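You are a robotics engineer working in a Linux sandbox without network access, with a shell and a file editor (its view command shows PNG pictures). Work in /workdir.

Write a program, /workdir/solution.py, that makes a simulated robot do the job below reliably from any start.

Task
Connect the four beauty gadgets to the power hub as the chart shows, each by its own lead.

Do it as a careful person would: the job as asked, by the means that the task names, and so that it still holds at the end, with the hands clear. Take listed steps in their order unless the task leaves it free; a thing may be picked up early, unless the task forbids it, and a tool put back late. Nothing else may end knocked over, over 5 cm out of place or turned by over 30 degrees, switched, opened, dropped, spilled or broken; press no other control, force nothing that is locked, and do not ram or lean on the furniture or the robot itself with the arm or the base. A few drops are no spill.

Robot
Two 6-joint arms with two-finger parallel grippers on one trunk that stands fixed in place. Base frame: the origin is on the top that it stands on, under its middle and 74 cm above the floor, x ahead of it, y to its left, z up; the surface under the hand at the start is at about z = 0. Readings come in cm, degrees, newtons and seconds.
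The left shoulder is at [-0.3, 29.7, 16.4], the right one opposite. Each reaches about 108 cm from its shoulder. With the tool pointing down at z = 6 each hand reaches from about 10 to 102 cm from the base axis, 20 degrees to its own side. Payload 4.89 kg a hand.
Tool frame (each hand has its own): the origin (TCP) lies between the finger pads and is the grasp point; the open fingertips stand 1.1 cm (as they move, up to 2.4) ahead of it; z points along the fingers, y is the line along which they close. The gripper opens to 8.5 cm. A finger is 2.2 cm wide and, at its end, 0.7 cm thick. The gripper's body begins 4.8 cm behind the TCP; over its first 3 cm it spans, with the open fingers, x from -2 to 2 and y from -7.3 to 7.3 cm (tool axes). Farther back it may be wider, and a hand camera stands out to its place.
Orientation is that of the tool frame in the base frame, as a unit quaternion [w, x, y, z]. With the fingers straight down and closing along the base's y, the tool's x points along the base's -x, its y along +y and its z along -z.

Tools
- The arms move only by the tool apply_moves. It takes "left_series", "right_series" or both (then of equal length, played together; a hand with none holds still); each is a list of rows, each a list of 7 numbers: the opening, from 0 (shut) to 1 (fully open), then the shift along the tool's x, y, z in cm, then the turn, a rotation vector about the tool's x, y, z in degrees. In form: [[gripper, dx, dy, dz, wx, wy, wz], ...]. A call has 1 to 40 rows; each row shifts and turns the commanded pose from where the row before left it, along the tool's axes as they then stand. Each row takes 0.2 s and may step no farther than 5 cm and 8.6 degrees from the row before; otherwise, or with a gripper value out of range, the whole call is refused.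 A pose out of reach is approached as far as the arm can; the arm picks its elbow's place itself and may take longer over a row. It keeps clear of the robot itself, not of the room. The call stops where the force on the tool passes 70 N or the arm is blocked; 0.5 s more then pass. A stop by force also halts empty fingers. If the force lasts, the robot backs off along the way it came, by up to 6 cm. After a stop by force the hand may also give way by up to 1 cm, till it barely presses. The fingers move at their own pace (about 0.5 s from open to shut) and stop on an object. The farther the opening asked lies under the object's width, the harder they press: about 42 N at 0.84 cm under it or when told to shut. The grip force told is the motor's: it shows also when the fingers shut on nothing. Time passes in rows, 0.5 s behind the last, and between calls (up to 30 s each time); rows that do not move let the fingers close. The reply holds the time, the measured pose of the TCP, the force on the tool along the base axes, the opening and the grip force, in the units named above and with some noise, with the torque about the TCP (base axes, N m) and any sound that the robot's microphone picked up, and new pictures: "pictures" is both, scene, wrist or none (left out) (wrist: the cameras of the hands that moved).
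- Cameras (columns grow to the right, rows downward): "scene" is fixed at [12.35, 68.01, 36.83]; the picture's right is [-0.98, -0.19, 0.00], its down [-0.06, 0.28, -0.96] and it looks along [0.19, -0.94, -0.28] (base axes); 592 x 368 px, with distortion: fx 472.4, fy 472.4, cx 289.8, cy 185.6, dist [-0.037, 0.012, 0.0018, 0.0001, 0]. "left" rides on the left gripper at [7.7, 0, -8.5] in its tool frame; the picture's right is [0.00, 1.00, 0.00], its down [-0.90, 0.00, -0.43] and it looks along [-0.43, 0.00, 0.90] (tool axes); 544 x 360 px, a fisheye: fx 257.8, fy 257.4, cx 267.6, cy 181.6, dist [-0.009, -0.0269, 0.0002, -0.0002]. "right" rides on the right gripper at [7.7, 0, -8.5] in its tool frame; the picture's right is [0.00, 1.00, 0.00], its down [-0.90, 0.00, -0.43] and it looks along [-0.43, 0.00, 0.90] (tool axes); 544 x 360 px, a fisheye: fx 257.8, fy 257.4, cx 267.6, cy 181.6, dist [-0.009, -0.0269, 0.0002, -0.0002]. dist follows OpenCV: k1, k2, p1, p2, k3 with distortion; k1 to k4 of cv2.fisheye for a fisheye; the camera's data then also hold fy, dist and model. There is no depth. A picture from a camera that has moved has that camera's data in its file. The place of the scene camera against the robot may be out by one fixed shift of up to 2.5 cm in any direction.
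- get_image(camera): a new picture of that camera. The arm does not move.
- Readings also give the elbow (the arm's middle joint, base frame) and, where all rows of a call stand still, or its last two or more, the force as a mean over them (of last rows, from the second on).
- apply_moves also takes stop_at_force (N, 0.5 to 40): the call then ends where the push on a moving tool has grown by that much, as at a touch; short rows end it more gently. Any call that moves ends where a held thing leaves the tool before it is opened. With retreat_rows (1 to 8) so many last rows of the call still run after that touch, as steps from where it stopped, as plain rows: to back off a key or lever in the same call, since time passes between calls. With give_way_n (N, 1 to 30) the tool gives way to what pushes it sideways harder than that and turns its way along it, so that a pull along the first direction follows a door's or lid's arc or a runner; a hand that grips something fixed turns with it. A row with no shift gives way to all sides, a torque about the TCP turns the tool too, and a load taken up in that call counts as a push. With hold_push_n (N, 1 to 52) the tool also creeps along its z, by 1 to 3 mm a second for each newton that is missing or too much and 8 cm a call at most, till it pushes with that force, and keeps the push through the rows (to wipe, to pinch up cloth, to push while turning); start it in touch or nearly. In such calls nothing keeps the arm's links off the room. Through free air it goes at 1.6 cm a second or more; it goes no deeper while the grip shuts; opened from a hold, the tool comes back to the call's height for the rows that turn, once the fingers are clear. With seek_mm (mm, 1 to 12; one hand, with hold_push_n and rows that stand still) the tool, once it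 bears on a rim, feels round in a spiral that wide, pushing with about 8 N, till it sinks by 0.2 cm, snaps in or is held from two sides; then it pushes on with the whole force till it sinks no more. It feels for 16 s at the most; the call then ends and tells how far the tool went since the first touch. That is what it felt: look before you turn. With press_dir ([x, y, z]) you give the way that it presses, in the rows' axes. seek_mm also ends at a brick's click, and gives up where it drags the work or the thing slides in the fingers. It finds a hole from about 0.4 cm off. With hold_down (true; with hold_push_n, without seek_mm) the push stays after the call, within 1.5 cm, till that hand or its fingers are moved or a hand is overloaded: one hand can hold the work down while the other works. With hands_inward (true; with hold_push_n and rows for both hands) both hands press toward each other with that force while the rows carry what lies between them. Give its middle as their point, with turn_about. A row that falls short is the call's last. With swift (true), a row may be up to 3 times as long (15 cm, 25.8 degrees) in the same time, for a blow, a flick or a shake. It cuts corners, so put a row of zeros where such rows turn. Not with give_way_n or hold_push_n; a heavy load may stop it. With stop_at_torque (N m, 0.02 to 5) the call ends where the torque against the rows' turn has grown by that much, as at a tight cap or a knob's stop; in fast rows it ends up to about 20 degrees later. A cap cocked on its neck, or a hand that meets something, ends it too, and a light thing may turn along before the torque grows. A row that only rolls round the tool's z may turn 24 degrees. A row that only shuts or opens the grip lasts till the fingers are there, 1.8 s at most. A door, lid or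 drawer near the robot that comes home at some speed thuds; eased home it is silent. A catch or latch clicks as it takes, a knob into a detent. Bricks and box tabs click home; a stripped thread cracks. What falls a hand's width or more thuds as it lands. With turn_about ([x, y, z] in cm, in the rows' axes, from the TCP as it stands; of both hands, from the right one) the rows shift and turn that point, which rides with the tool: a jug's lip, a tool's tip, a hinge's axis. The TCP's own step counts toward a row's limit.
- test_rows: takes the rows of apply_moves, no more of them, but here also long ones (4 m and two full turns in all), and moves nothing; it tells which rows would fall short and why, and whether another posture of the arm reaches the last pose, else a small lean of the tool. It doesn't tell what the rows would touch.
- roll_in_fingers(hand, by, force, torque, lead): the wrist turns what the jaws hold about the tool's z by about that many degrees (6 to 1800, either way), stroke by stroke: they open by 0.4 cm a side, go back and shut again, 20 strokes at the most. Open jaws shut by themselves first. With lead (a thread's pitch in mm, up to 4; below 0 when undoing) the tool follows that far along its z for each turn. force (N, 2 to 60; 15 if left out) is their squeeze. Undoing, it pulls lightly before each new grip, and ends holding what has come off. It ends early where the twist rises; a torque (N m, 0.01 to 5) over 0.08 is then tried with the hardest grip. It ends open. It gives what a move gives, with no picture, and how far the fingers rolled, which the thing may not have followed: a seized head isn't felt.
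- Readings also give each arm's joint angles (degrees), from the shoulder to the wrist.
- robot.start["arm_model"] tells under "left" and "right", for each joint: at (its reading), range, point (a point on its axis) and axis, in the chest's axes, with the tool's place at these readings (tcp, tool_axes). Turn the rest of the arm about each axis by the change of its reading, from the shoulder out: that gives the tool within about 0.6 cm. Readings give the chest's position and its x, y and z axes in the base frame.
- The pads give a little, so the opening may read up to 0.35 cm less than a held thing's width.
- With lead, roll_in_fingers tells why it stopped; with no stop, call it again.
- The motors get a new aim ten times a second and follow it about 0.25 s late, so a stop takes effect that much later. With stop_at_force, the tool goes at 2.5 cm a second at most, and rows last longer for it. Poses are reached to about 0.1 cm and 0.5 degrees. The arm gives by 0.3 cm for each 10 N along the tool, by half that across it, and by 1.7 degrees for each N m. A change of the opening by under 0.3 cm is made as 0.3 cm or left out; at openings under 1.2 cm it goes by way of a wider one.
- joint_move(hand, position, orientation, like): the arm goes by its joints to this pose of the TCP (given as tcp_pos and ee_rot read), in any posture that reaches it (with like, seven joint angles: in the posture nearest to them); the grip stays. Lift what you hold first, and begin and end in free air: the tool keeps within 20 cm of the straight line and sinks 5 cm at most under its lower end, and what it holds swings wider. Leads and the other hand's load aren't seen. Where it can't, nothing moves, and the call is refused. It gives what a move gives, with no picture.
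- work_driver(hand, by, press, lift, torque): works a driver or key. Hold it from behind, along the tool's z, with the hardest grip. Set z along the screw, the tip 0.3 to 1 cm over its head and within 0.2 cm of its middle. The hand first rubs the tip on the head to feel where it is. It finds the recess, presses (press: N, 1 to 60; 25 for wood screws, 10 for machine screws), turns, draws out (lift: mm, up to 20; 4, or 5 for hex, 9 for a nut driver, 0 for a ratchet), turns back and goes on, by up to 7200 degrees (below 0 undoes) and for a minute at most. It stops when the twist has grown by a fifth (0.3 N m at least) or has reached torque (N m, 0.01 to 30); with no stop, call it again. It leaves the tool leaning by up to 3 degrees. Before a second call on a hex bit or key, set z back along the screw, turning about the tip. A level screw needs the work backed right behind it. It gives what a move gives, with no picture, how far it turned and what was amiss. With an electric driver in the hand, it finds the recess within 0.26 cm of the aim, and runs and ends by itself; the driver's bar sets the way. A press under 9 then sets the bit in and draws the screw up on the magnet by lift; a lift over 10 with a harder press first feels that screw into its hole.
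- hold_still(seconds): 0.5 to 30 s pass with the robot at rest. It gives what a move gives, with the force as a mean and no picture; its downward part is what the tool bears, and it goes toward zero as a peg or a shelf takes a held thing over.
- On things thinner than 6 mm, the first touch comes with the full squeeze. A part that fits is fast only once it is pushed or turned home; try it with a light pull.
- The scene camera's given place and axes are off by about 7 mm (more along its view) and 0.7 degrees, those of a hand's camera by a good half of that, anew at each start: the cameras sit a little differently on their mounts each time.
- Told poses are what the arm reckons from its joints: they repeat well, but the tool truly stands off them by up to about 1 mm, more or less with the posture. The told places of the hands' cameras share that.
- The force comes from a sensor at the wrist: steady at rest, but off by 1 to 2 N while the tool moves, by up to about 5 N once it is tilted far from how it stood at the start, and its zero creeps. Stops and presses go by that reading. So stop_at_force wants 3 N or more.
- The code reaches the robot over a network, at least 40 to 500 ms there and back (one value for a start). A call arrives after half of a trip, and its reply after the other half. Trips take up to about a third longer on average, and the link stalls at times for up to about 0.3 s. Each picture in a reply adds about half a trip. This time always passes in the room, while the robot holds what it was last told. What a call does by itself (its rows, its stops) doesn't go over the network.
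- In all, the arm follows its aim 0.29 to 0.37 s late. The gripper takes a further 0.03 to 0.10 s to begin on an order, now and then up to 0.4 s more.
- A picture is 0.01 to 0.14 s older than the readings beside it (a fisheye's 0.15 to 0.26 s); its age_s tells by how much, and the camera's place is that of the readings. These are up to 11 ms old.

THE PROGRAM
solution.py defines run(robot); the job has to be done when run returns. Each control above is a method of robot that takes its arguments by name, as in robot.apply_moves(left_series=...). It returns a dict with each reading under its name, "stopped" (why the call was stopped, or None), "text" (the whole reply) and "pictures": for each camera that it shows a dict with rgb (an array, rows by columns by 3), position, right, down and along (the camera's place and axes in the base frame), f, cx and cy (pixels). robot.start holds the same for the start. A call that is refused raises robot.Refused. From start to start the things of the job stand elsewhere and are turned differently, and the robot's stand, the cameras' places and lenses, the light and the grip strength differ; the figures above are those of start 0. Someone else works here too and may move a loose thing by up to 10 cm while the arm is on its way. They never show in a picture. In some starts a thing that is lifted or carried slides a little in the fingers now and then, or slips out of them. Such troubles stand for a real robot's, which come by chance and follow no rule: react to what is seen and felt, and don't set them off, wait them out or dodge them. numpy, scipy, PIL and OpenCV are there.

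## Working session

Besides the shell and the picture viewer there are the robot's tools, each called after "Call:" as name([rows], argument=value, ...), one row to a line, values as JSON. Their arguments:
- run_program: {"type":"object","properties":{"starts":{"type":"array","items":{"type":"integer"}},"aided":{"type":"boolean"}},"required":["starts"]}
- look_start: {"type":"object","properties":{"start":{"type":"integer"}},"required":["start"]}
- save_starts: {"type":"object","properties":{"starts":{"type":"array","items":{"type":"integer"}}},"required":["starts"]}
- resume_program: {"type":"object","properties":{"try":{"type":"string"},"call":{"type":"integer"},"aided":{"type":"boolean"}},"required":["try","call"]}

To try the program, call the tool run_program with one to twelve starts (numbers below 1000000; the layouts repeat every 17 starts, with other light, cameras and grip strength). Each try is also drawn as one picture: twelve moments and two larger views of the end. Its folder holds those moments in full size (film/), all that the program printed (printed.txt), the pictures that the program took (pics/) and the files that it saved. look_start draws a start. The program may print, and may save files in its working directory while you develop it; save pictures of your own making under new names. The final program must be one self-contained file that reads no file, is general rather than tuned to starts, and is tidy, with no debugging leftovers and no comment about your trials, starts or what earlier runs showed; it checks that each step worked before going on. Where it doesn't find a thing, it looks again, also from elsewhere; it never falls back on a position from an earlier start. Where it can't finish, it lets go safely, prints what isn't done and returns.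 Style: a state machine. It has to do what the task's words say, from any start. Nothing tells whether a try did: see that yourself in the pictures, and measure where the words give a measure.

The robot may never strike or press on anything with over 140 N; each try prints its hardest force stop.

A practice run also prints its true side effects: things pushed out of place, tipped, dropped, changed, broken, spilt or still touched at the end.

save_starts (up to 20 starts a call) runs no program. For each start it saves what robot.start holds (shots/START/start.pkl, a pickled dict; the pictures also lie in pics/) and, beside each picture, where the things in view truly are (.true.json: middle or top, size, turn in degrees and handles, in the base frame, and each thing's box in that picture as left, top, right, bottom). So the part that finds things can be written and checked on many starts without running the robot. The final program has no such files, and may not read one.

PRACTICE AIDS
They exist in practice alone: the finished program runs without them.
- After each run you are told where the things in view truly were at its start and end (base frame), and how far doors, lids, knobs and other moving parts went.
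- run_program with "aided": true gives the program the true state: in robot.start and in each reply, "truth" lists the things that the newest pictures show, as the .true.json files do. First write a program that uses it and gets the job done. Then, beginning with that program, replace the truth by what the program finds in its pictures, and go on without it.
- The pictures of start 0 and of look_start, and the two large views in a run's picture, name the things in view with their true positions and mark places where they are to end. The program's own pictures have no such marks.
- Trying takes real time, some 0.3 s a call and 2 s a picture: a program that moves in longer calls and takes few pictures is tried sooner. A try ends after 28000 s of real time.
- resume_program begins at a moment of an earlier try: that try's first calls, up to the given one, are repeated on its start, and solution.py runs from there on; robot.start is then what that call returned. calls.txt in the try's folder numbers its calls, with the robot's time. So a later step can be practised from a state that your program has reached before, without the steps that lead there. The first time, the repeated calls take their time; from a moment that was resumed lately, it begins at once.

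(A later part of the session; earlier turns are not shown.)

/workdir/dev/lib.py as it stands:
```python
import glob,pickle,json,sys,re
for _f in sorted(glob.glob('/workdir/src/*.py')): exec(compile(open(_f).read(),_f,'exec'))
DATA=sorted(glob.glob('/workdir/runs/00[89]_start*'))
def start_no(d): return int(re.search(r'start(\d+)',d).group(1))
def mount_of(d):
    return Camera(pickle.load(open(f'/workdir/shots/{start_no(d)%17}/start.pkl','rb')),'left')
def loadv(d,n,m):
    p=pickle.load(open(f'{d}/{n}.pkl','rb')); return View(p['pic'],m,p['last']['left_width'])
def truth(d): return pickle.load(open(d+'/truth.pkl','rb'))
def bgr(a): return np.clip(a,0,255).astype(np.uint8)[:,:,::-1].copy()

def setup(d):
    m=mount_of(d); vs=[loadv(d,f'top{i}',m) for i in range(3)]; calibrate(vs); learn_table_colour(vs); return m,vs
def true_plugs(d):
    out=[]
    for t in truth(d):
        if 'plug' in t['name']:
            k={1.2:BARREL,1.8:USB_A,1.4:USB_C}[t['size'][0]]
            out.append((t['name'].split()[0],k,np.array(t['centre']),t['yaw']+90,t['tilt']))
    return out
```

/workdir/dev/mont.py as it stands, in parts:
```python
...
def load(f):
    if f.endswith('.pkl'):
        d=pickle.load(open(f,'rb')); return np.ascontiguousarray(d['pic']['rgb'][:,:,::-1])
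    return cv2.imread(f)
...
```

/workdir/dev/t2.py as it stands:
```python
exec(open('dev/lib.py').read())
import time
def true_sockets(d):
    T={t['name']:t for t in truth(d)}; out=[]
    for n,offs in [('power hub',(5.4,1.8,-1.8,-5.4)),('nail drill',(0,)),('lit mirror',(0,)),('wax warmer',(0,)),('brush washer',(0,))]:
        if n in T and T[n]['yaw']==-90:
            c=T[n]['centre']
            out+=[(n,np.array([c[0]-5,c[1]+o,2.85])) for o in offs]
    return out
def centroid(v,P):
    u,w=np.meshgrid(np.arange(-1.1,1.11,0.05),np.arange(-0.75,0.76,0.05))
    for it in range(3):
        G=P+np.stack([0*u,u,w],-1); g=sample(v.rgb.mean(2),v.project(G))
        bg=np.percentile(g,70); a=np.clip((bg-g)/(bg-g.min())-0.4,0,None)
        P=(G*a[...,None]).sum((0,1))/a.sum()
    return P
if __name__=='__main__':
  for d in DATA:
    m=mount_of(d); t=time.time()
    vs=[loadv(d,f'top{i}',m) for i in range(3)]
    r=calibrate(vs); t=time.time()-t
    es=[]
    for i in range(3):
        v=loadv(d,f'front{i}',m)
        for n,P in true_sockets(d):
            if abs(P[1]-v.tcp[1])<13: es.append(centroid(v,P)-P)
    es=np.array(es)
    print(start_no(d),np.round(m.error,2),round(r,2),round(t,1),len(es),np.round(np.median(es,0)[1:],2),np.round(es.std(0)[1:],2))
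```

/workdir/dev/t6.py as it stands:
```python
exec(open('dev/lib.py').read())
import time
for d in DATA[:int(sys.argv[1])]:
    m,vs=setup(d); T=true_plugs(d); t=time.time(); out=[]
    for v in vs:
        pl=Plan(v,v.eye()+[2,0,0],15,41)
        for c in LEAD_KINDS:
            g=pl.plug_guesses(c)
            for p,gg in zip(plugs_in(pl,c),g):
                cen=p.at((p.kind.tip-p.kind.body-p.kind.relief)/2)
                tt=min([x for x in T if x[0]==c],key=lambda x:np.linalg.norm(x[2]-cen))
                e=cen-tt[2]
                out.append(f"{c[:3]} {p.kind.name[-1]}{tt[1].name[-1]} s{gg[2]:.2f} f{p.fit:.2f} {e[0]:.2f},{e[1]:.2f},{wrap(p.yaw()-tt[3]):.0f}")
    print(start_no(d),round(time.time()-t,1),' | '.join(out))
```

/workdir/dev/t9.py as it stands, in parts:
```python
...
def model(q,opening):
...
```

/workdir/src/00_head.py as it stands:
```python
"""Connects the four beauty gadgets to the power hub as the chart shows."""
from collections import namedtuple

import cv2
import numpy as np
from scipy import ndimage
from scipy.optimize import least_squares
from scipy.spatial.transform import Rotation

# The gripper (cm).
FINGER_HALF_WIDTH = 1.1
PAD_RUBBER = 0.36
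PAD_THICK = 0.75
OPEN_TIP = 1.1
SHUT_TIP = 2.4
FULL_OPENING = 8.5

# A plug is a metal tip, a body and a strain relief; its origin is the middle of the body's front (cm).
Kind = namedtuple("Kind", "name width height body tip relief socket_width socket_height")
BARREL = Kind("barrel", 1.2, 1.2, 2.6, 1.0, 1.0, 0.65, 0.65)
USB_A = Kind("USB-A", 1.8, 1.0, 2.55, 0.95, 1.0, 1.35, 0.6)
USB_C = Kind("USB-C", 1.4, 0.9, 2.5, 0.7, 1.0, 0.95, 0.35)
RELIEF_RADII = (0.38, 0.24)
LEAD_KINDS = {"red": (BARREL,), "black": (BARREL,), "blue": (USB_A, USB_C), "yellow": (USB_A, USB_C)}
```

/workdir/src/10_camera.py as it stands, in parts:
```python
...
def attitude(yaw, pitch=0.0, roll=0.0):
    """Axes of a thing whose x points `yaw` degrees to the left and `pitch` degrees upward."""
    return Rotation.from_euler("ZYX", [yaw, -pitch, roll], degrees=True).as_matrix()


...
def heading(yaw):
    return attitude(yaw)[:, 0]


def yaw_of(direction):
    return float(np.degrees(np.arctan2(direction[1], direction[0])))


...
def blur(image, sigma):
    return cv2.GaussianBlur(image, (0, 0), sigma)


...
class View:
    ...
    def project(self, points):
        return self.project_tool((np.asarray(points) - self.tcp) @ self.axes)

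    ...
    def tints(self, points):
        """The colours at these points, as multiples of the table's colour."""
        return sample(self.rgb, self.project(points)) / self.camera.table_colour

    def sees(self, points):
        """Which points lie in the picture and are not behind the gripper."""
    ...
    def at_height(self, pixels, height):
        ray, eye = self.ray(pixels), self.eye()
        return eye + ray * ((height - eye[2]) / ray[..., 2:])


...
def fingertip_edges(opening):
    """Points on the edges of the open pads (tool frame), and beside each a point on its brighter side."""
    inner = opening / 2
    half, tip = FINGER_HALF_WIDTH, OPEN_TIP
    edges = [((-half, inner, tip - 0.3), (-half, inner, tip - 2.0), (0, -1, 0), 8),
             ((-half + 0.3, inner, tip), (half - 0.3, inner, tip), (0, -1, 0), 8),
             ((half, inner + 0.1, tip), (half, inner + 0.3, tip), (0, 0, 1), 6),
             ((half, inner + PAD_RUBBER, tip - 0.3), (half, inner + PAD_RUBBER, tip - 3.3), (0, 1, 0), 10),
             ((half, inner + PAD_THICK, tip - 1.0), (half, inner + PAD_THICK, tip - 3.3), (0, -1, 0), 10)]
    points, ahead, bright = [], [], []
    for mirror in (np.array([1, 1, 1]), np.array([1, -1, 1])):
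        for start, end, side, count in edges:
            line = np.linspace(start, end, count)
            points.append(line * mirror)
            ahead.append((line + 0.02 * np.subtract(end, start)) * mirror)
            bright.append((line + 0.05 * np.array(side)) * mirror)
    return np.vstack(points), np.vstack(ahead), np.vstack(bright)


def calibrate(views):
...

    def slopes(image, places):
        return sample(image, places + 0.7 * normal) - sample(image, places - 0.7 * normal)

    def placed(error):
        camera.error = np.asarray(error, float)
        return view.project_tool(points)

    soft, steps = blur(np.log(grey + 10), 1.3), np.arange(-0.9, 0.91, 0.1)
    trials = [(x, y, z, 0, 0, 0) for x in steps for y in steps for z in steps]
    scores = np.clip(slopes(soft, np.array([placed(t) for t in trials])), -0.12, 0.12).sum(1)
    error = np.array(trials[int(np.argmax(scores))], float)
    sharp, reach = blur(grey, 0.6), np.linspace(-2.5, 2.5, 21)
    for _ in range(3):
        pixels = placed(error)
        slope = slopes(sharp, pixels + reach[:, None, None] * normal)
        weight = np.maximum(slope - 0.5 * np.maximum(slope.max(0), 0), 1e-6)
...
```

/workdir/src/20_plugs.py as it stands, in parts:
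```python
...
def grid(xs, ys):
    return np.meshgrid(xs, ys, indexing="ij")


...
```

```bash
cd /workdir && python3 - <<'E'
s=open('src/10_camera.py').read()
a=s.index('    inner = opening / 2\n'); b=s.index('    points, ahead, bright = [], [], []')
s=s[:a]+'''    inner, far, near, tip, root = opening / 2 - 0.133, -0.84, 1.045, 0.8, -2.617
    rubber, outer = inner + 0.303, inner + 0.818
    edges = [((far, inner, tip - 0.3), (far, inner, tip - 2.0), (0, -1, 0), 8),
             ((far + 0.3, inner, tip), (near - 0.3, inner, tip), (0, -1, 0), 8),
             ((near, inner + 0.05, tip), (near, inner + 0.2, tip), (0, 0, 1), 6),
             ((near, rubber, tip - 0.3), (near, rubber, root + 0.3), (0, 1, 0), 10),
             ((near, outer, tip - 1.1), (near, outer, root + 0.3), (0, -1, 0), 10),
             ((near, rubber + 0.1, root), (near, outer - 0.1, root), (0, 0, 1), 5)]
'''+s[b:]
s=s.replace("np.arange(-0.9, 0.91, 0.1)","np.arange(-1.1, 1.11, 0.1)")
open('src/10_camera.py','w').write(s)
s=open('src/00_head.py').read().replace('PAD_RUBBER = 0.36\nPAD_THICK = 0.75\n','FINGER_THICK = 0.7\n')
open('src/00_head.py','w').write(s)
E
python3 dev/t2.py; python3 dev/t6.py 15 | cut -c1-420
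```

```text
17 [-0.33 -0.18  0.17  0.01  0.4   0.2 ] 0.11 0.4 9 [ 0.07 -0.01] [0.02 0.02]
18 [-0.2  -0.28  0.71 -0.15  0.03 -0.55] 0.12 0.3 9 [0.05 0.11] [0.03 0.03]
19 [ 0.15  0.43  0.01 -0.06 -0.2  -0.26] 0.08 0.3 8 [-0.03  0.03] [0.02 0.01]
20 [-0.08  0.14  0.04 -0.07  0.13  0.1 ] 0.08 0.3 9 [ 0.04 -0.02] [0.03 0.01]
21 [-0.33 -0.19  0.34  0.3   0.06 -0.04] 0.09 0.3 7 [0.   0.15] [0.01 0.02]
22 [ 0.09  0.12  0.35 -0.01 -0.02 -0.21] 0.07 0.3 9 [-0.06  0.34] [0.04 0.03]
23 [ 0.28 -0.07 -0.13  0.02 -0.09 -0.05] 0.09 0.3 9 [0.04 0.16] [0.01 0.01]
24 [-0.18 -0.06 -0.4  -0.32 -0.02  0.05] 0.08 0.3 9 [ 0.07 -0.04] [0.03 0.02]
25 [-0.02 -0.16  0.   -0.09  0.14 -0.26] 0.11 0.3 9 [ 0. -0.] [0.02 0.02]
26 [-0.06  0.1   0.31 -0.26  0.37 -0.01] 0.08 0.3 9 [-0.03  0.09] [0.02 0.03]
27 [-0.67 -0.4   0.57  0.1   0.76  0.12] 0.12 0.3 9 [0.09 0.1 ] [0.02 0.01]
28 [-0.42 -0.05 -0.28  0.25 -0.01 -0.36] 0.09 0.3 8 [-0.03 -0.16] [0.04 0.04]
29 [ 0.05 -0.11  0.72 -0.49  0.21 -0.07] 0.12 0.3 6 [-0.08  0.05] [0.02 0.02]
30 [-0.31 -0.49  0.35  0.06  0.04  0.24] 0.13 0.3 9 [-0.01  0.22] [0.01 0.02]
31 [-0.42 -0.25 -0.31  0.29  0.04 -0.03] 0.1 0.3 9 [-0.04 -0.1 ] [0.04 0.01]
17 0.4 red ll s1.40 f0.89 -0.05,0.05,0 | blu AA s1.40 f0.83 -0.01,0.11,1 | blu CC s1.40 f0.96 -0.06,0.03,0 | red ll s1.40 f0.87 -0.14,0.08,0 | red ll s1.34 f0.88 -0.10,0.03,1 | bla ll s1.40 f0.84 -0.09,0.10,0 | yel AA s1.40 f0.96 -0.09,0.03,-1 | yel CC s1.40 f0.91 -0.07,0.08,1 | bla ll s1.40 f0.84 -0.13,0.00,1 | bla ll s1.40 f0.83 -0.09,0.05,0 | yel CC s1.40 f0.85 -0.11,0.04,0
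18 0.3 blu AA s1.40 f0.94 0.07,0.06,-1 | blu CC s1.40 f0.91 0.03,0.07,-0 | red ll s1.40 f0.88 0.04,-0.03,-0 | red ll s1.38 f0.86 -0.03,0.06,-0 | bla ll s1.40 f0.85 0.08,0.04,-1 | bla ll s1.40 f0.78 -0.05,-0.00,0 | yel CC s1.40 f0.90 0.03,0.02,1 | yel CA s1.38 f0.83 -0.14,0.14,1
19 0.3 red ll s1.40 f0.83 -0.05,0.00,-0 | red ll s1.40 f0.86 -0.11,-0.01,-0 | blu AA s1.40 f0.81 0.08,0.04,0 | blu CC s1.40 f0.83 0.17,-0.06,-1 | bla ll s1.06 f0.95 -0.08,0.02,0 | yel AA s1.40 f0.97 -0.11,-0.10,-1 | yel CC s1.40 f0.93 -0.11,-0.03,-1 | bla ll s1.40 f0.89 -0.09,-0.06,1 | bla ll s1.40 f0.89 -0.07,-0.06,1
20 0.3 blu AA s1.40 f0.79 0.07,0.19,-2 | blu CC s1.40 f0.96 -0.14,0.07,-0 | red ll s1.40 f0.91 -0.18,0.08,-0 | red ll s1.40 f0.89 -0.17,0.07,-1 | bla ll s1.40 f0.92 -0.13,0.06,0 | yel AA s1.40 f0.96 -0.16,0.01,-1 | yel CC s1.40 f0.93 -0.12,0.07,-1 | bla ll s1.40 f0.85 -0.16,0.04,0 | bla ll s1.38 f0.86 -0.10,0.05,0
21 0.4 blu AA s1.40 f0.80 0.01,-0.08,-0 | red ll s1.40 f0.86 0.00,-0.09,-0 | red ll s1.40 f0.86 -0.06,-0.12,1 | bla ll s1.40 f0.88 0.07,-0.11,0 | blu CC s1.20 f0.52 0.50,-0.25,4 | yel CC s1.40 f0.90 0.04,-0.13,0 | yel AA s1.40 f0.91 0.02,-0.06,-0 | bla ll s1.35 f0.86 0.01,-0.15,2 | bla ll s1.31 f0.85 0.01,-0.12,1 | yel CC s1.35 f0.79 -0.03,-0.14,0
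22 0.5 red ll s1.40 f0.88 0.14,-0.07,-1 | blu CC s1.40 f0.86 0.00,0.01,-0 | blu AA s1.40 f0.89 0.01,0.05,0 | red ll s1.40 f0.92 0.12,0.01,-0 | red ll s1.26 f0.87 0.14,0.08,-1 | bla ll s1.40 f0.89 0.05,-0.14,-0 | blu CC s1.40 f0.58 0.06,0.25,4 | yel CC s1.40 f0.89 0.16,-0.02,-1 | yel AA s1.40 f0.96 0.12,0.04,-0 | bla ll s1.40 f0.88 0.17,0.02,-1 | bla ll s1.38 f0.87 0.12,-0.02,-0 | yel CC s1.03 f0.27 -11.79,-1.41,158
23 0.4 red ll s1.40 f0.90 0.05,0.12,-0 | blu CC s1.40 f0.91 0.02,0.10,-1 | red ll s1.37 f0.91 0.03,0.06,-0 | red ll s1.36 f0.93 0.02,0.09,-0 | yel CC s1.40 f0.91 0.07,0.04,-0 | yel AA s1.40 f0.96 -0.02,0.11,-0 | bla ll s1.39 f0.90 0.01,0.11,0 | bla ll s1.37 f0.90 -0.03,0.06,0 | yel CC s1.40 f0.84 0.07,0.09,0
24 0.4 red ll s1.40 f0.88 -0.15,0.11,-1 | blu AA s1.40 f0.94 -0.14,0.02,0 | blu CC s1.40 f0.91 -0.18,0.11,0 | red ll s1.40 f0.88 -0.21,0.05,0 | red ll s1.40 f0.90 -0.17,0.04,0 | yel AA s1.40 f0.94 -0.15,0.03,-1 | yel CC s1.40 f0.87 -0.17,0.04,1 | bla ll s1.40 f0.83 -0.22,0.01,-0 | bla ll s1.39 f0.85 -0.20,0.02,0 | yel CC s1.05 f0.34 -1.65,-0.53,1
25 0.5 red ll s1.39 f0.86 -0.03,-0.04,0 | red ll s1.37 f0.87 0.01,0.02,-0 | blu CC s1.40 f0.75 -0.15,-0.10,-2 | blu AA s1.40 f0.77 -0.15,-0.06,1 | red ll s1.37 f0.89 -0.02,-0.01,-0 | bla ll s1.40 f0.92 -0.00,-0.02,0 | blu CC s1.40 f0.56 -0.22,0.04,2 | yel AA s1.40 f0.97 -0.07,-0.04,-0 | yel CC s1.40 f0.91 -0.05,-0.01,-1 | bla ll s1.40 f0.88 -0.08,-0.09,0 | bla ll s1.40 f0.90 -0.07,-0.05,-0
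26 0.3 blu AA s1.40 f0.80 0.12,0.10,-1 | blu CC s1.39 f0.94 -0.03,0.02,-0 | red ll s1.40 f0.86 -0.12,-0.05,-1 | red ll s1.40 f0.87 -0.07,-0.05,-0 | yel CC s1.40 f0.97 -0.11,-0.07,0 | yel AA s1.40 f0.97 -0.07,-0.02,-0 | bla ll s1.40 f0.88 -0.11,-0.03,-0 | bla ll s1.39 f0.88 -0.05,-0.03,-0
27 0.4 blu CC s1.40 f0.92 -0.01,0.16,-1 | blu CA s1.40 f0.94 -0.06,0.33,0 | red ll s1.38 f0.87 -0.10,0.03,-0 | red ll s1.34 f0.89 -0.02,0.05,0 | bla ll s1.40 f0.88 -0.09,0.13,-0 | yel CC s1.40 f0.92 -0.03,0.07,-0 | yel AA s1.40 f0.96 -0.09,0.06,-1 | bla ll s1.40 f0.88 -0.00,0.03,-1 | bla ll s1.39 f0.89 -0.05,0.08,0
28 0.5 red ll s1.33 f0.86 -0.09,0.02,-0 | red ll s1.33 f0.87 -0.22,-0.02,-0 | red ll s1.31 f0.87 -0.13,-0.08,-0 | bla ll s1.22 f0.67 7.23,21.46,34 | blu CC s1.38 f0.85 -0.39,-0.11,0 | yel AA s1.40 f0.93 -0.23,-0.04,1 | yel CC s1.40 f0.86 -0.20,-0.02,0 | bla ll s1.39 f0.83 -0.28,-0.05,0 | bla ll s1.39 f0.83 -0.15,0.05,0 | bla ll s1.33 f0.58 7.41,-6.78,-153 | bla ll s1.29 f0.28 6.89,5.40,73 | yel CC s1.40 f0.83 -0.22,0
29 0.4 red ll s1.40 f0.88 -0.13,-0.08,-0 | red ll s1.30 f0.88 -0.13,-0.09,-0 | blu CC s1.40 f0.78 0.39,-0.19,1 | blu AA s1.40 f0.78 -0.06,-0.11,-0 | red ll s1.40 f0.84 -0.11,-0.08,1 | bla ll s1.24 f0.82 -0.18,-0.13,-1 | yel AA s1.40 f0.95 -0.11,-0.12,-1 | yel CC s1.40 f0.90 -0.12,-0.12,-1 | bla ll s1.40 f0.82 -0.15,-0.17,0 | bla ll s1.39 f0.79 -0.16,-0.19,0
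30 0.4 red ll s1.32 f0.90 0.08,0.06,0 | blu CC s1.40 f0.89 -0.02,0.09,-0 | blu AA s1.40 f0.83 0.04,0.12,-0 | red ll s1.35 f0.91 0.07,0.05,0 | red ll s1.23 f0.89 0.07,0.04,0 | yel AA s1.40 f0.95 0.08,-0.05,-0 | yel CC s1.40 f0.84 0.04,-0.02,0 | bla ll s1.40 f0.91 0.06,-0.04,1 | bla ll s1.39 f0.89 0.04,0.02,1 | yel CC s1.29 f0.79 -0.08,-0.06,1
31 0.4 red ll s1.40 f0.88 -0.15,-0.07,0 | red ll s1.21 f0.89 -0.18,0.01,0 | blu CA s1.40 f0.75 -0.07,0.09,1 | blu CC s1.40 f0.86 -0.13,-0.01,1 | red ll s1.33 f0.92 -0.17,-0.03,-0 | bla ll s1.40 f0.90 -0.19,-0.01,1 | bla ll s1.07 f0.94 -0.20,-0.00,0 | yel AA s1.40 f0.96 -0.23,-0.04,0 | bla ll s1.40 f0.88 -0.23,0.01,-0 | bla ll s1.40 f0.93 -0.23,-0.02,0
```

```bash
cd /workdir && cat >> src/00_head.py <<'E'

# The devices: width, hue (log red/green and log blue/green against the table), the bay's place to
# the left of the hub's, and the ports (place to the left of the face's middle, kind of plug).
Model = namedtuple("Model", "name width hue bay ports")
HUB = Model("power hub", 15.6, (-0.09, 0.19), 0.0, ((5.4, BARREL), (1.8, USB_A), (-1.8, BARREL), (-5.4, USB_A)))
MIRROR = Model("lit mirror", 9.8, (-0.09, 0.16), 24.3, ((0.0, BARREL),))
DRILL = Model("nail drill", 8.8, (0.30, 0.29), 13.7, ((0.0, BARREL),))
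WARMER = Model("wax warmer", 9.2, (0.07, 0.54), -13.9, ((0.0, USB_C),))
WASHER = Model("brush washer", 9.2, (-0.59, 0.04), -24.5, ((0.0, USB_C),))
MODELS = (HUB, MIRROR, DRILL, WARMER, WASHER)
BASE_DEPTH, BASE_HEIGHT, PORT_HEIGHT = 10.0, 6.0, 2.85

# The chart: for each of the hub's ports, the lead and the gadget.
CHART = (("red", MIRROR), ("blue", WARMER), ("black", DRILL), ("yellow", WASHER))
E
cat > src/30_devices.py <<'E'


# ---------------------------------------------------------------- finding devices and their ports

def hue_match(tints, model):
    """1 where the colour is the device's, 0 where it is not."""
    logs = np.log(tints + 0.02)
    gap = np.hypot(logs[..., 0] - logs[..., 1] - model.hue[0], logs[..., 2] - logs[..., 1] - model.hue[1])
    reach = 0.07 + 0.25 * np.hypot(*model.hue)
    return np.clip(2 * (1.25 - gap / reach), 0, 1) * (tints[..., 1] > 0.3)


def on_face(middle, yaw, across, up):
    """Points on an upright face that is seen when looking toward `yaw`."""
    across, up = grid(np.asarray(across, float), np.asarray(up, float))
    return middle + across[..., None] * attitude(yaw)[:, 1] + up[..., None] * UP


def port_near(view, place, yaw, kind, reach=(0.3, 0.3), window=(1.1, 0.65)):
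    """The dark opening nearest in shape to a port, within `reach` of a place on a face. Also its likeness."""
    step = 0.04
    across, up = (step * np.arange(-round(half / step), round(half / step) + 1) for half in np.add(reach, window))
    face = on_face(place, yaw, across, up)
    grey = view.tints(face).mean(-1)
    y, z = grid(*(step * np.arange(-round(half / step), round(half / step) + 1) for half in window))
    y, z = np.abs(y) / kind.socket_width * 2, np.abs(z) / kind.socket_height * 2
    shape = blur(((np.hypot(y, z) if kind is BARREL else np.maximum(y, z)) > 1).astype(np.float32), 2.0)
    likeness = cv2.matchTemplate(grey, shape, cv2.TM_CCOEFF_NORMED)
    i, j = np.unravel_index(np.argmax(likeness), likeness.shape)
    patch = np.s_[i:i + shape.shape[0], j:j + shape.shape[1]]
    bright, dark = np.median(grey[patch][shape > 0.9]), np.median(grey[patch][shape < 0.4])
    weight = np.clip((bright - grey[patch]) / max(bright - dark, 1e-3) - 0.3, 1e-6, 0.4) * (shape < 0.97) + 1e-9
    middle = (face[patch] * weight[..., None]).sum((0, 1)) / weight.sum()
    return middle, float(likeness[i, j]) if dark < 0.8 * bright else 0.0


class Device:
    """The hub or a gadget: the middle of its face at port height, and the heading into that face."""

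    def __init__(self, model, place, yaw):
        self.model, self.place, self.yaw = model, np.asarray(place, float), yaw

    def at(self, depth=0.0, across=0.0, height=PORT_HEIGHT):
        return self.place + attitude(self.yaw) @ [depth, across, height - PORT_HEIGHT]

    def port(self, number):
        return self.at(across=self.model.ports[number][0])

    def likeness(self, view):
        """How well the device's colour fills its face and ends at the face's borders."""
        half = self.model.width / 2
        inside = on_face(self.place, self.yaw, np.linspace(0.9 - half, half - 0.9, 15), (-2.0, -0.9, 0.8, 2.3))
        beside = on_face(self.place, self.yaw, (-half - 0.5, half + 0.5), (-1.5, -0.5, 0.5))
        below = on_face(self.place, self.yaw, np.linspace(1 - half, half - 1, 9), (-PORT_HEIGHT - 0.7,))
        if view.sees(inside).mean() < 0.6:
            return 0.0
        filled = hue_match(view.tints(inside), self.model)[view.sees(inside)].mean()
        return float(filled - 0.5 * hue_match(view.tints(beside), self.model).mean()
                     - hue_match(view.tints(below), self.model).mean())

    def square_up(self, view):
        """Takes the heading from the line where the face meets the table."""
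        half, ups = self.model.width / 2 - 1.5, np.arange(-1.3, 1.3, 0.04) - PORT_HEIGHT
        across = np.linspace(-half, half, 17)
        face = on_face(self.place, self.yaw, across, ups)
        fall = -np.gradient(cv2.GaussianBlur(view.tints(face)[..., :2].mean(-1), (9, 1), 1.5), axis=1)
        weight = np.maximum(fall - 0.6 * fall.max(1, keepdims=True), 1e-9)
        weight *= np.abs(ups - ups[np.argmax(fall, 1)][:, None]) < 0.3
        edge = view.at_height(view.project((face * weight[..., None]).sum(1) / weight.sum(1)[:, None]), 0.0)
        depth, left, _ = ((edge - self.place) @ attitude(self.yaw)).T
        self.yaw -= np.degrees(np.arctan(np.median((depth[8:] - depth[:9]) / (left[8:] - left[:9]))))


def dark_spots(view):
    """Where small dark spots in the picture would be if they were ports."""
    grey = blur(view.rgb.mean(2), 0.7)
    contrast = 1 - grey / (cv2.morphologyEx(grey, cv2.MORPH_CLOSE, np.ones((13, 13), np.uint8)) + 1)
    count, _, stats, middles = cv2.connectedComponentsWithStats((contrast > 0.22).astype(np.uint8))
    small = (stats[:, cv2.CC_STAT_AREA] >= 4) & (stats[:, 2:4].max(1) < 30)
    spots = view.at_height(middles[small], PORT_HEIGHT)
    offset = spots - view.eye()
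    return spots[view.sees(spots) & (offset[:, 0] > 10) & (np.linalg.norm(offset, axis=1) < 42)]


def find_device(views, model):
    """The device, if one of the views shows a free port in its face; else None."""
    best, best_score = None, 1.2
    for view in views:
        for spot in dark_spots(view):
            if hue_match(view.tints(on_face(spot, 0, (-1.4, -1.1, 1.1, 1.4), (-0.3, 0.3))), model).mean() < 0.5:
                continue
            for across, kind in model.ports:
                port, likeness = port_near(view, spot, 0.0, kind)
                if likeness < 0.6:
                    continue
                port = view.at_height(view.project(port), PORT_HEIGHT)
                aslant = abs(yaw_of(port - view.eye())) / 250
                for yaw in range(-40, 41, 4):
                    device = Device(model, port - across * attitude(yaw)[:, 1], float(yaw))
                    score = likeness + device.likeness(view) - aslant - abs(yaw) / 400
                    if score > best_score:
                        best, best_score = (view, device, port, across), score
    if best is None:
        return None
    view, device, port, across = best
    for _ in range(2):
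        device.square_up(view)
        device.place = port - across * attitude(device.yaw)[:, 1]
    device.score = best_score
    return device
E
cat > dev/t10.py <<'E'
exec(open('dev/lib.py').read())
import time
for d in DATA:
    m,tops=setup(d); T={t['name']:t for t in truth(d)}; vs=[loadv(d,f'front{i}',m) for i in range(3)]; t=time.time(); out=[]
    for mo in MODELS:
        dv=find_device(vs,mo); tt=T.get(mo.name)
        if dv is None: out.append(f'{mo.name[-4:]} NONE {tt and tt["centre"][0]}'); continue
        P=np.array(tt['centre'])-5*heading(tt['yaw']+90); e=dv.place-P
        out.append(f"{mo.name[-4:]} {dv.score:.2f} {e[0]:.2f},{e[1]:.2f},{dv.yaw-tt['yaw']-90:.1f}")
    print(start_no(d),round(time.time()-t,1),' | '.join(out))
E
python3 dev/t10.py
```

```text
17 0.9  hub 1.96 -0.87,0.00,9.0 | rror 1.90 0.03,0.10,-0.4 | rill 1.93 0.02,0.07,0.1 | rmer 1.83 0.02,0.07,0.0 | sher 1.92 0.02,0.02,-9.1
18 1.1  hub 1.96 0.56,0.06,4.5 | rror 1.92 0.21,-0.01,0.4 | rill 1.90 0.13,0.10,-7.0 | rmer 1.94 0.21,0.00,0.3 | sher 1.87 0.22,-0.08,-7.7
19 1.0  hub 1.96 0.15,-0.03,-3.5 | rror 1.91 0.04,-0.00,0.1 | rill NONE 59.5 | rmer 1.86 0.05,-0.02,0.4 | sher 1.97 0.02,-0.06,-3.6
20 1.0  hub 1.96 -0.02,0.02,-0.1 | rror 1.90 0.01,0.10,-0.9 | rill 1.93 -0.03,0.07,-1.8 | rmer 1.85 -0.03,0.06,-0.5 | sher 1.97 -0.04,0.04,0.9
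21 0.9  hub 1.95 0.16,-0.01,0.4 | rror 1.82 0.17,0.05,0.7 | rill 1.93 0.23,-0.03,-0.0 | rmer NONE 60.7 | sher 1.94 0.19,-0.02,-0.5
22 1.0  hub 1.97 0.73,-0.06,-8.2 | rror 1.92 0.51,0.13,-2.2 | rill 1.93 0.42,-0.13,-8.9 | rmer 1.84 0.56,0.26,0.3 | sher 1.96 0.47,-0.03,-3.4
23 0.9  hub 1.97 0.21,0.01,0.0 | rror 1.92 0.21,0.09,0.2 | rill 1.94 0.22,0.01,-0.8 | rmer 1.85 0.25,0.17,-6.9 | sher 1.96 0.21,0.05,-2.8
24 0.9  hub 1.95 0.00,0.06,-1.9 | rror 1.90 -0.09,0.04,1.0 | rill 1.93 -0.07,0.04,0.3 | rmer 1.79 -0.03,0.07,-4.0 | sher 1.95 -0.00,0.08,22.8
25 0.9  hub 1.96 -0.19,-0.01,1.9 | rror 1.90 -0.02,0.03,0.6 | rill 1.94 -0.03,0.01,-1.8 | rmer 1.87 0.05,0.07,-0.7 | sher 1.96 0.04,0.03,1.7
26 1.0  hub 1.97 0.19,-0.02,-2.5 | rror 1.88 0.13,0.01,-0.5 | rill 1.93 0.07,-0.05,0.0 | rmer 1.85 0.13,0.04,0.4 | sher 1.95 0.07,-0.03,-0.5
27 0.8  hub 1.93 0.15,0.10,-0.3 | rror 1.85 0.15,0.14,-1.5 | rill 1.93 0.11,0.05,-0.7 | rmer 1.84 0.14,0.19,0.6 | sher 1.95 0.12,0.06,-0.1
28 1.3  hub 1.96 -0.12,-0.04,0.2 | rror 1.81 -0.09,-0.00,0.4 | rill 1.88 -0.15,-0.07,0.0 | rmer 1.93 -0.21,-0.03,0.4 | sher 1.78 -0.25,0.07,-2.4
29 1.0  hub 1.95 0.01,-0.09,0.5 | rror 1.51 -12.33,-22.11,0.8 | rill 1.92 0.03,-0.07,-2.8 | rmer NONE 59.8 | sher 1.95 0.02,-0.09,0.3
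30 0.9  hub 1.97 0.26,-0.03,0.2 | rror 1.90 0.32,0.07,-0.9 | rill 1.94 0.30,-0.07,-0.0 | rmer 1.86 0.25,-0.09,16.6 | sher 1.96 0.27,0.00,-21.9
31 0.7  hub 1.96 0.04,-0.07,-1.9 | rror 1.82 -0.14,-0.03,1.2 | rill 1.93 -0.12,-0.04,-1.4 | rmer 1.86 -0.13,-0.05,-3.6 | sher 1.96 -0.11,-0.04,-1.4
```

```bash
cd /workdir && python3 - <<'E'
s=open('src/30_devices.py').read()
a=s.index('    def square_up'); b=s.index('def dark_spots')
s=s[:a]+'''    def squared_yaw(self, view):
        """The heading that makes the line where the face meets the table sharpest."""
        half, hue = self.model.width / 2 - 1.3, np.array(self.model.hue)
        across, ups = np.linspace(-half, half, 60), np.arange(-0.9, 0.9, 0.05) - PORT_HEIGHT
        yaws, sharpness = self.yaw + np.arange(-14, 14.1, 0.5), []
        for yaw in yaws:
            logs = np.log(view.tints(on_face(self.place, yaw, across, ups)) + 0.02)
            own = np.clip((logs[..., ::2] - logs[..., 1:2]) @ hue / (hue @ hue), -0.5, 1.5).mean(0)
            sharpness.append(np.sum((own[3:] - own[:-3]) ** 2))
        weight = np.maximum(sharpness - np.percentile(sharpness, 75), 1e-9)
        return float(weight @ yaws / weight.sum())


'''+s[b:]
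s=s.replace('''        device.square_up(view)
''','''        device.yaw = device.squared_yaw(view)
''').replace('None, 1.2','None, 1.55')
open('src/30_devices.py','w').write(s)
E
python3 dev/t10.py
```

```text
17 1.0  hub 1.96 -0.07,0.07,0.3 | rror 1.90 0.03,0.10,-0.6 | rill 1.93 0.02,0.07,0.3 | rmer 1.83 0.02,0.07,0.0 | sher 1.92 0.02,0.02,-0.1
18 1.1  hub 1.96 0.10,0.05,-0.4 | rror 1.92 0.21,-0.01,0.4 | rill 1.90 0.13,0.10,0.7 | rmer 1.94 0.21,0.00,-0.2 | sher 1.87 0.22,-0.08,0.2
19 1.0  hub 1.96 0.05,-0.02,-0.3 | rror 1.91 0.04,-0.00,-0.1 | rill NONE 59.5 | rmer 1.86 0.05,-0.02,-0.1 | sher 1.97 0.02,-0.06,0.1
20 1.1  hub 1.96 -0.02,0.02,-0.1 | rror 1.90 0.01,0.10,-0.2 | rill 1.93 -0.03,0.07,-0.3 | rmer 1.85 -0.03,0.06,-0.8 | sher 1.97 -0.04,0.04,-1.0
21 1.0  hub 1.95 0.15,-0.02,0.5 | rror 1.82 0.17,0.05,0.4 | rill 1.93 0.23,-0.03,0.2 | rmer NONE 60.7 | sher 1.94 0.19,-0.02,0.2
22 1.2  hub 1.97 0.49,-0.04,-0.6 | rror 1.92 0.51,0.13,-0.2 | rill 1.93 0.42,-0.13,-0.4 | rmer 1.84 0.56,0.26,-0.5 | sher 1.96 0.47,-0.03,-0.5
23 1.1  hub 1.97 0.20,0.01,0.1 | rror 1.92 0.21,0.09,0.3 | rill 1.94 0.22,0.01,-0.2 | rmer 1.85 0.25,0.17,0.2 | sher 1.96 0.21,0.05,0.0
24 1.0  hub 1.95 -0.06,0.07,0.2 | rror 1.90 -0.09,0.04,0.1 | rill 1.93 -0.07,0.04,-0.4 | rmer 1.79 -0.03,0.07,0.0 | sher 1.95 -0.00,0.08,0.5
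25 1.0  hub 1.96 -0.04,-0.00,0.3 | rror 1.90 -0.02,0.03,0.4 | rill 1.94 -0.03,0.01,-0.2 | rmer 1.87 0.05,0.07,-0.2 | sher 1.96 0.04,0.03,-0.0
26 1.2  hub 1.97 0.12,-0.02,-0.4 | rror 1.88 0.13,0.01,-1.7 | rill 1.93 0.07,-0.05,-0.2 | rmer 1.85 0.13,0.04,-0.7 | sher 1.95 0.07,-0.03,-0.2
27 0.9  hub 1.93 0.14,0.10,0.1 | rror 1.85 0.15,0.14,-0.0 | rill 1.93 0.11,0.05,0.4 | rmer 1.84 0.14,0.19,-0.3 | sher 1.95 0.12,0.06,0.9
28 1.4  hub 1.96 -0.15,-0.04,-0.1 | rror 1.81 -0.09,-0.00,-0.1 | rill 1.88 -0.15,-0.07,-0.6 | rmer 1.93 -0.21,-0.03,0.0 | sher 1.78 -0.25,0.07,-0.0
29 1.1  hub 1.95 -0.00,-0.09,0.6 | rror NONE 59.8 | rill 1.92 0.03,-0.07,-0.4 | rmer NONE 59.8 | sher 1.95 0.02,-0.09,-0.2
30 1.0  hub 1.97 0.30,-0.03,-0.3 | rror 1.90 0.32,0.07,-0.6 | rill 1.94 0.30,-0.07,-0.0 | rmer 1.86 0.25,-0.09,-0.4 | sher 1.96 0.27,0.00,0.1
31 0.8  hub 1.96 -0.17,-0.07,0.3 | rror 1.82 -0.14,-0.03,0.6 | rill 1.93 -0.12,-0.04,-0.3 | rmer 1.86 -0.13,-0.05,0.5 | sher 1.96 -0.11,-0.04,-0.2
```

```bash
cd /workdir && python3 -c "
import pickle
s=pickle.load(open('shots/0/start.pkl','rb'));m=s['arm_model']['left'];print(m['range'],m['at']);print(s.keys())"; grep -h -B1 -A1 snap runs/006_start0/printed.txt | cut -c1-150 | head; grep -A22 '^1 \[0.  0.  0.3\]' runs/006_start0/printed.txt | cut -c1-75;  grep -A16 '^2 \[0.  0.  0.3\]' runs/006_start0/printed.txt | cut -c1-75; python3 -c "
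import pickle
print(pickle.load(open('/workdir/runs/006_start0/in2.pkl','rb'))['last']['text'])"
```

```text
[[-170.0, 170.0], [-95.0, 112.0], [0.0, 0.0], [2.0, 164.0], [-66.0, 273.0], [-170.0, 170.0], [-175.0, 175.0]] [27.13, 5.76, 0.0, 91.77, 97.45, 89.98, 27.3]
dict_keys(['stopped', 'text', 'time_s', 'left_tcp_pos', 'left_ee_rot', 'left_wrist_force', 'left_moment', 'left_width', 'left_grasp_force', 'left_joint angles', 'left_elbow', 'right_tcp_pos', 'right_ee_rot', 'right_wrist_force', 'right_moment', 'right_width', 'right_grasp_force', 'right_joint angles', 'right_elbow', 'chest position', 'chest axes', 'pictures', 'arm_model'])
 push 1.2 [ 0.6  -0.04  0.1 ] [-14.2   1.1   3.6] [0.05, 0.25, 0.05] ['the right forearm leant on something, up to 8 N', 'stops so far: 1']
 push 1.3 [ 0.9  -0.03  0.1 ] [-8.1 -0.7  2.1] [-0.04, 0.09, -0.04] ['the right forearm leant on something, up to 8 N', 'heard: snap', 'stops so far: 
 push 1.4 [ 0.9  -0.02  0.09] [-10.7  -2.    2.7] [0.0, 0.21, -0.04] ['the right forearm leant on something, up to 8 N', 'stops so far: 1']
--
 push 0.8 [0.46 0.02 0.06] [-8.1  2.   2.4] [0.01, 0.14, 0.03] ['the right forearm leant on something, up to 7 N', 'stops so far: 1']
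 push 0.9 [ 0.56 -0.01  0.07] [-7.3  2.2  3. ] [0.01, 0.27, 0.03] ['the right forearm leant on something, up to 7 N', 'heard: snap', 'stops so far: 1'
 push 1.0 [ 0.57 -0.02  0.07] [-10.5   2.5   3.4] [0.08, 0.32, 0.02] ['the right forearm leant on something, up to 7 N', 'stops so far: 1']
1 [0.  0.  0.3] [-0.32  0.03  0.3 ] [ 0.32 -0.02  0.18] [ 0.9 -0.1 -2.5] Tr
 push 0.0 [-0.02  0.02 -0.05] [ 1.   0.7 -1.3] [-0.09, 0.05, -0.04] ['the r
 push 0.1 [ 0.1  -0.05 -0.03] [ 0.4  1.1 -1.3] [-0.14, -0.03, -0.05] ['the 
 push 0.2 [ 0.15 -0.03 -0.02] [-1.4  0.3 -0.2] [-0.06, 0.05, -0.01] ['the r
 push 0.3 [ 0.2  -0.02  0.01] [-2.6  0.7 -0.1] [-0.13, 0.01, -0.03] ['the r
 push 0.4 [ 0.23 -0.01  0.11] [-3.   0.2  1.5] [-0.03, -0.01, -0.02] ['the 
 push 0.5 [ 0.29 -0.02  0.11] [-4.2 -0.4  1.8] [0.0, 0.04, -0.02] ['the rig
 push 0.6 [ 0.32 -0.02  0.11] [-6.  -0.8  2.4] [0.04, 0.02, 0.0] ['the righ
 push 0.7 [ 0.43 -0.01  0.1 ] [-5.6  0.1  2.1] [-0.02, 0.11, -0.01] ['the r
 push 0.8 [ 0.43 -0.01  0.1 ] [-8.  -1.   2.3] [-0.03, 0.09, -0.04] ['the r
 push 0.9 [ 0.51 -0.02  0.1 ] [-9.7  1.1  3. ] [0.01, 0.17, 0.03] ['the rig
 push 1.0 [ 0.54 -0.02  0.09] [-10.8  -1.    2.8] [-0.05, 0.16, -0.05] ['th
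 push 1.1 [ 0.59 -0.04  0.09] [-12.6   0.4   3.6] [0.06, 0.25, 0.04] ['the 
 push 1.2 [ 0.6  -0.04  0.1 ] [-14.2   1.1   3.6] [0.05, 0.25, 0.05] ['the 
 push 1.3 [ 0.9  -0.03  0.1 ] [-8.1 -0.7  2.1] [-0.04, 0.09, -0.04] ['the r
 push 1.4 [ 0.9  -0.02  0.09] [-10.7  -2.    2.7] [0.0, 0.21, -0.04] ['the 
 push 1.5 [ 1.   -0.02  0.13] [-11.6   0.4   3.5] [0.0, 0.27, 0.03] ['the r
 push 1.6 [ 1.01 -0.03  0.13] [-13.4  -2.3   3.5] [-0.04, 0.38, 0.04] ['the
 push 1.7 [ 1.01 -0.02  0.13] [-17.3   0.8   3.9] [0.01, 0.43, 0.07] ['the 
 push 1.8 [ 1.01 -0.02  0.12] [-17.4   0.4   4. ] [0.07, 0.45, 0.07] ['the 
[{'name': 'red plug', 'centre': [41.0, -3.1, 2.9], 'size': [1.2, 1.2, 4.6],
tip in tool [-2.01585316 -0.0256977   3.13235371] 1.4
2 [ 0.   -0.25  0.  ] [-0.32 -0.27  0.03] [-0.   -0.27  0.02] [ 0.4  0.1 -1
2 [0.  0.  0.3] [-0.33  0.05  0.33] [-0.04 -0.01  0.34] [ 0.1  0.  -1.1] Tr
 push 0.0 [-0.03 -0.02  0.06] [-1.   0.7  0.7] [-0.11, 0.1, -0.04] ['the ri
 push 0.1 [ 0.01 -0.02  0.05] [-1.7  0.2  2. ] [-0.06, 0.1, -0.03] ['the ri
 push 0.2 [ 0.09 -0.01  0.07] [-4.   0.3  1.7] [-0.11, 0.04, -0.05] ['the r
 push 0.3 [ 0.13 -0.01  0.07] [-4.4  0.2  2. ] [-0.09, 0.13, -0.04] ['the r
 push 0.4 [ 0.2  -0.01  0.08] [-6.3 -0.3  2.2] [-0.06, 0.13, -0.05] ['the r
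 push 0.5 [ 0.2  -0.    0.08] [-8.8  2.6  2.6] [-0.01, 0.14, 0.02] ['the ri
 push 0.6 [0.3  0.01 0.06] [-9.   1.4  2.7] [0.12, 0.15, 0.08] ['the right 
 push 0.7 [0.46 0.02 0.06] [-7.9  2.3  2.3] [-0.02, 0.17, 0.04] ['the right
 push 0.8 [0.46 0.02 0.06] [-8.1  2.   2.4] [0.01, 0.14, 0.03] ['the right 
 push 0.9 [ 0.56 -0.01  0.07] [-7.3  2.2  3. ] [0.01, 0.27, 0.03] ['the rig
 push 1.0 [ 0.57 -0.02  0.07] [-10.5   2.5   3.4] [0.08, 0.32, 0.02] ['the 
 push 1.1 [ 0.65 -0.01  0.07] [-11.8   1.5   3.2] [0.06, 0.3, 0.03] ['the r
 push 1.2 [ 0.71 -0.02  0.08] [-11.8   1.8   2.8] [0.06, 0.31, 0.05] ['the 
 push 1.3 [ 0.71 -0.02  0.08] [-13.4   2.4   3.2] [0.1, 0.34, 0.07] ['the r
 push 1.4 [ 0.72 -0.02  0.08] [-15.9   2.4   3.5] [0.07, 0.37, 0.07] ['the 
 push 1.5 [ 0.72 -0.02  0.08] [-18.2   1.9   3.7] [0.11, 0.46, 0.1] ['the r
time_s: 457.7
left_tcp_pos: [40.31, -22.41, 5.2]
left_ee_rot: [0.162, -0.001, 0.987, 0.003]
left_wrist_force: [-26.8, 4.7, 4.7]
left_mean force: [-26.53, 4.72, 4.7]
left_moment: [0.15, 0.65, 0.12]
left_width: 1.4
left_grasp_force: 41.8
left_joint angles: [56.6, 39.3, 0.0, 86.5, 136.1, 105.7, 55.2]
left_elbow: [20.2, 19.2, 49.29]
right_tcp_pos: [51.85, -41.59, 27.89]
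right_ee_rot: [0.003, -0.002, 1.0, 0.0]
right_wrist_force: [-0.3, -0.1, -0.2]
right_mean force: [-0.09, -0.15, -0.16]
right_moment: [0.02, -0.03, -0.02]
right_width: 8.52
right_grasp_force: 0.0
right_joint angles: [-16.5, -6.7, 0.0, 106.3, 99.9, 89.9, -16.7]
right_elbow: [1.5, -39.9, 58.61]
left joints allow a turn about the tool's z of: [230.0, -120.0]
the right forearm leant on something, up to 7 N
chest position: [0.0, -0.0, 16.41]
chest axes: [[1.0, 0.0, 0.0001], [0.0, 1.0, -0.0001], [-0.0001, 0.0001, 1.0]]
stops so far: 1
```

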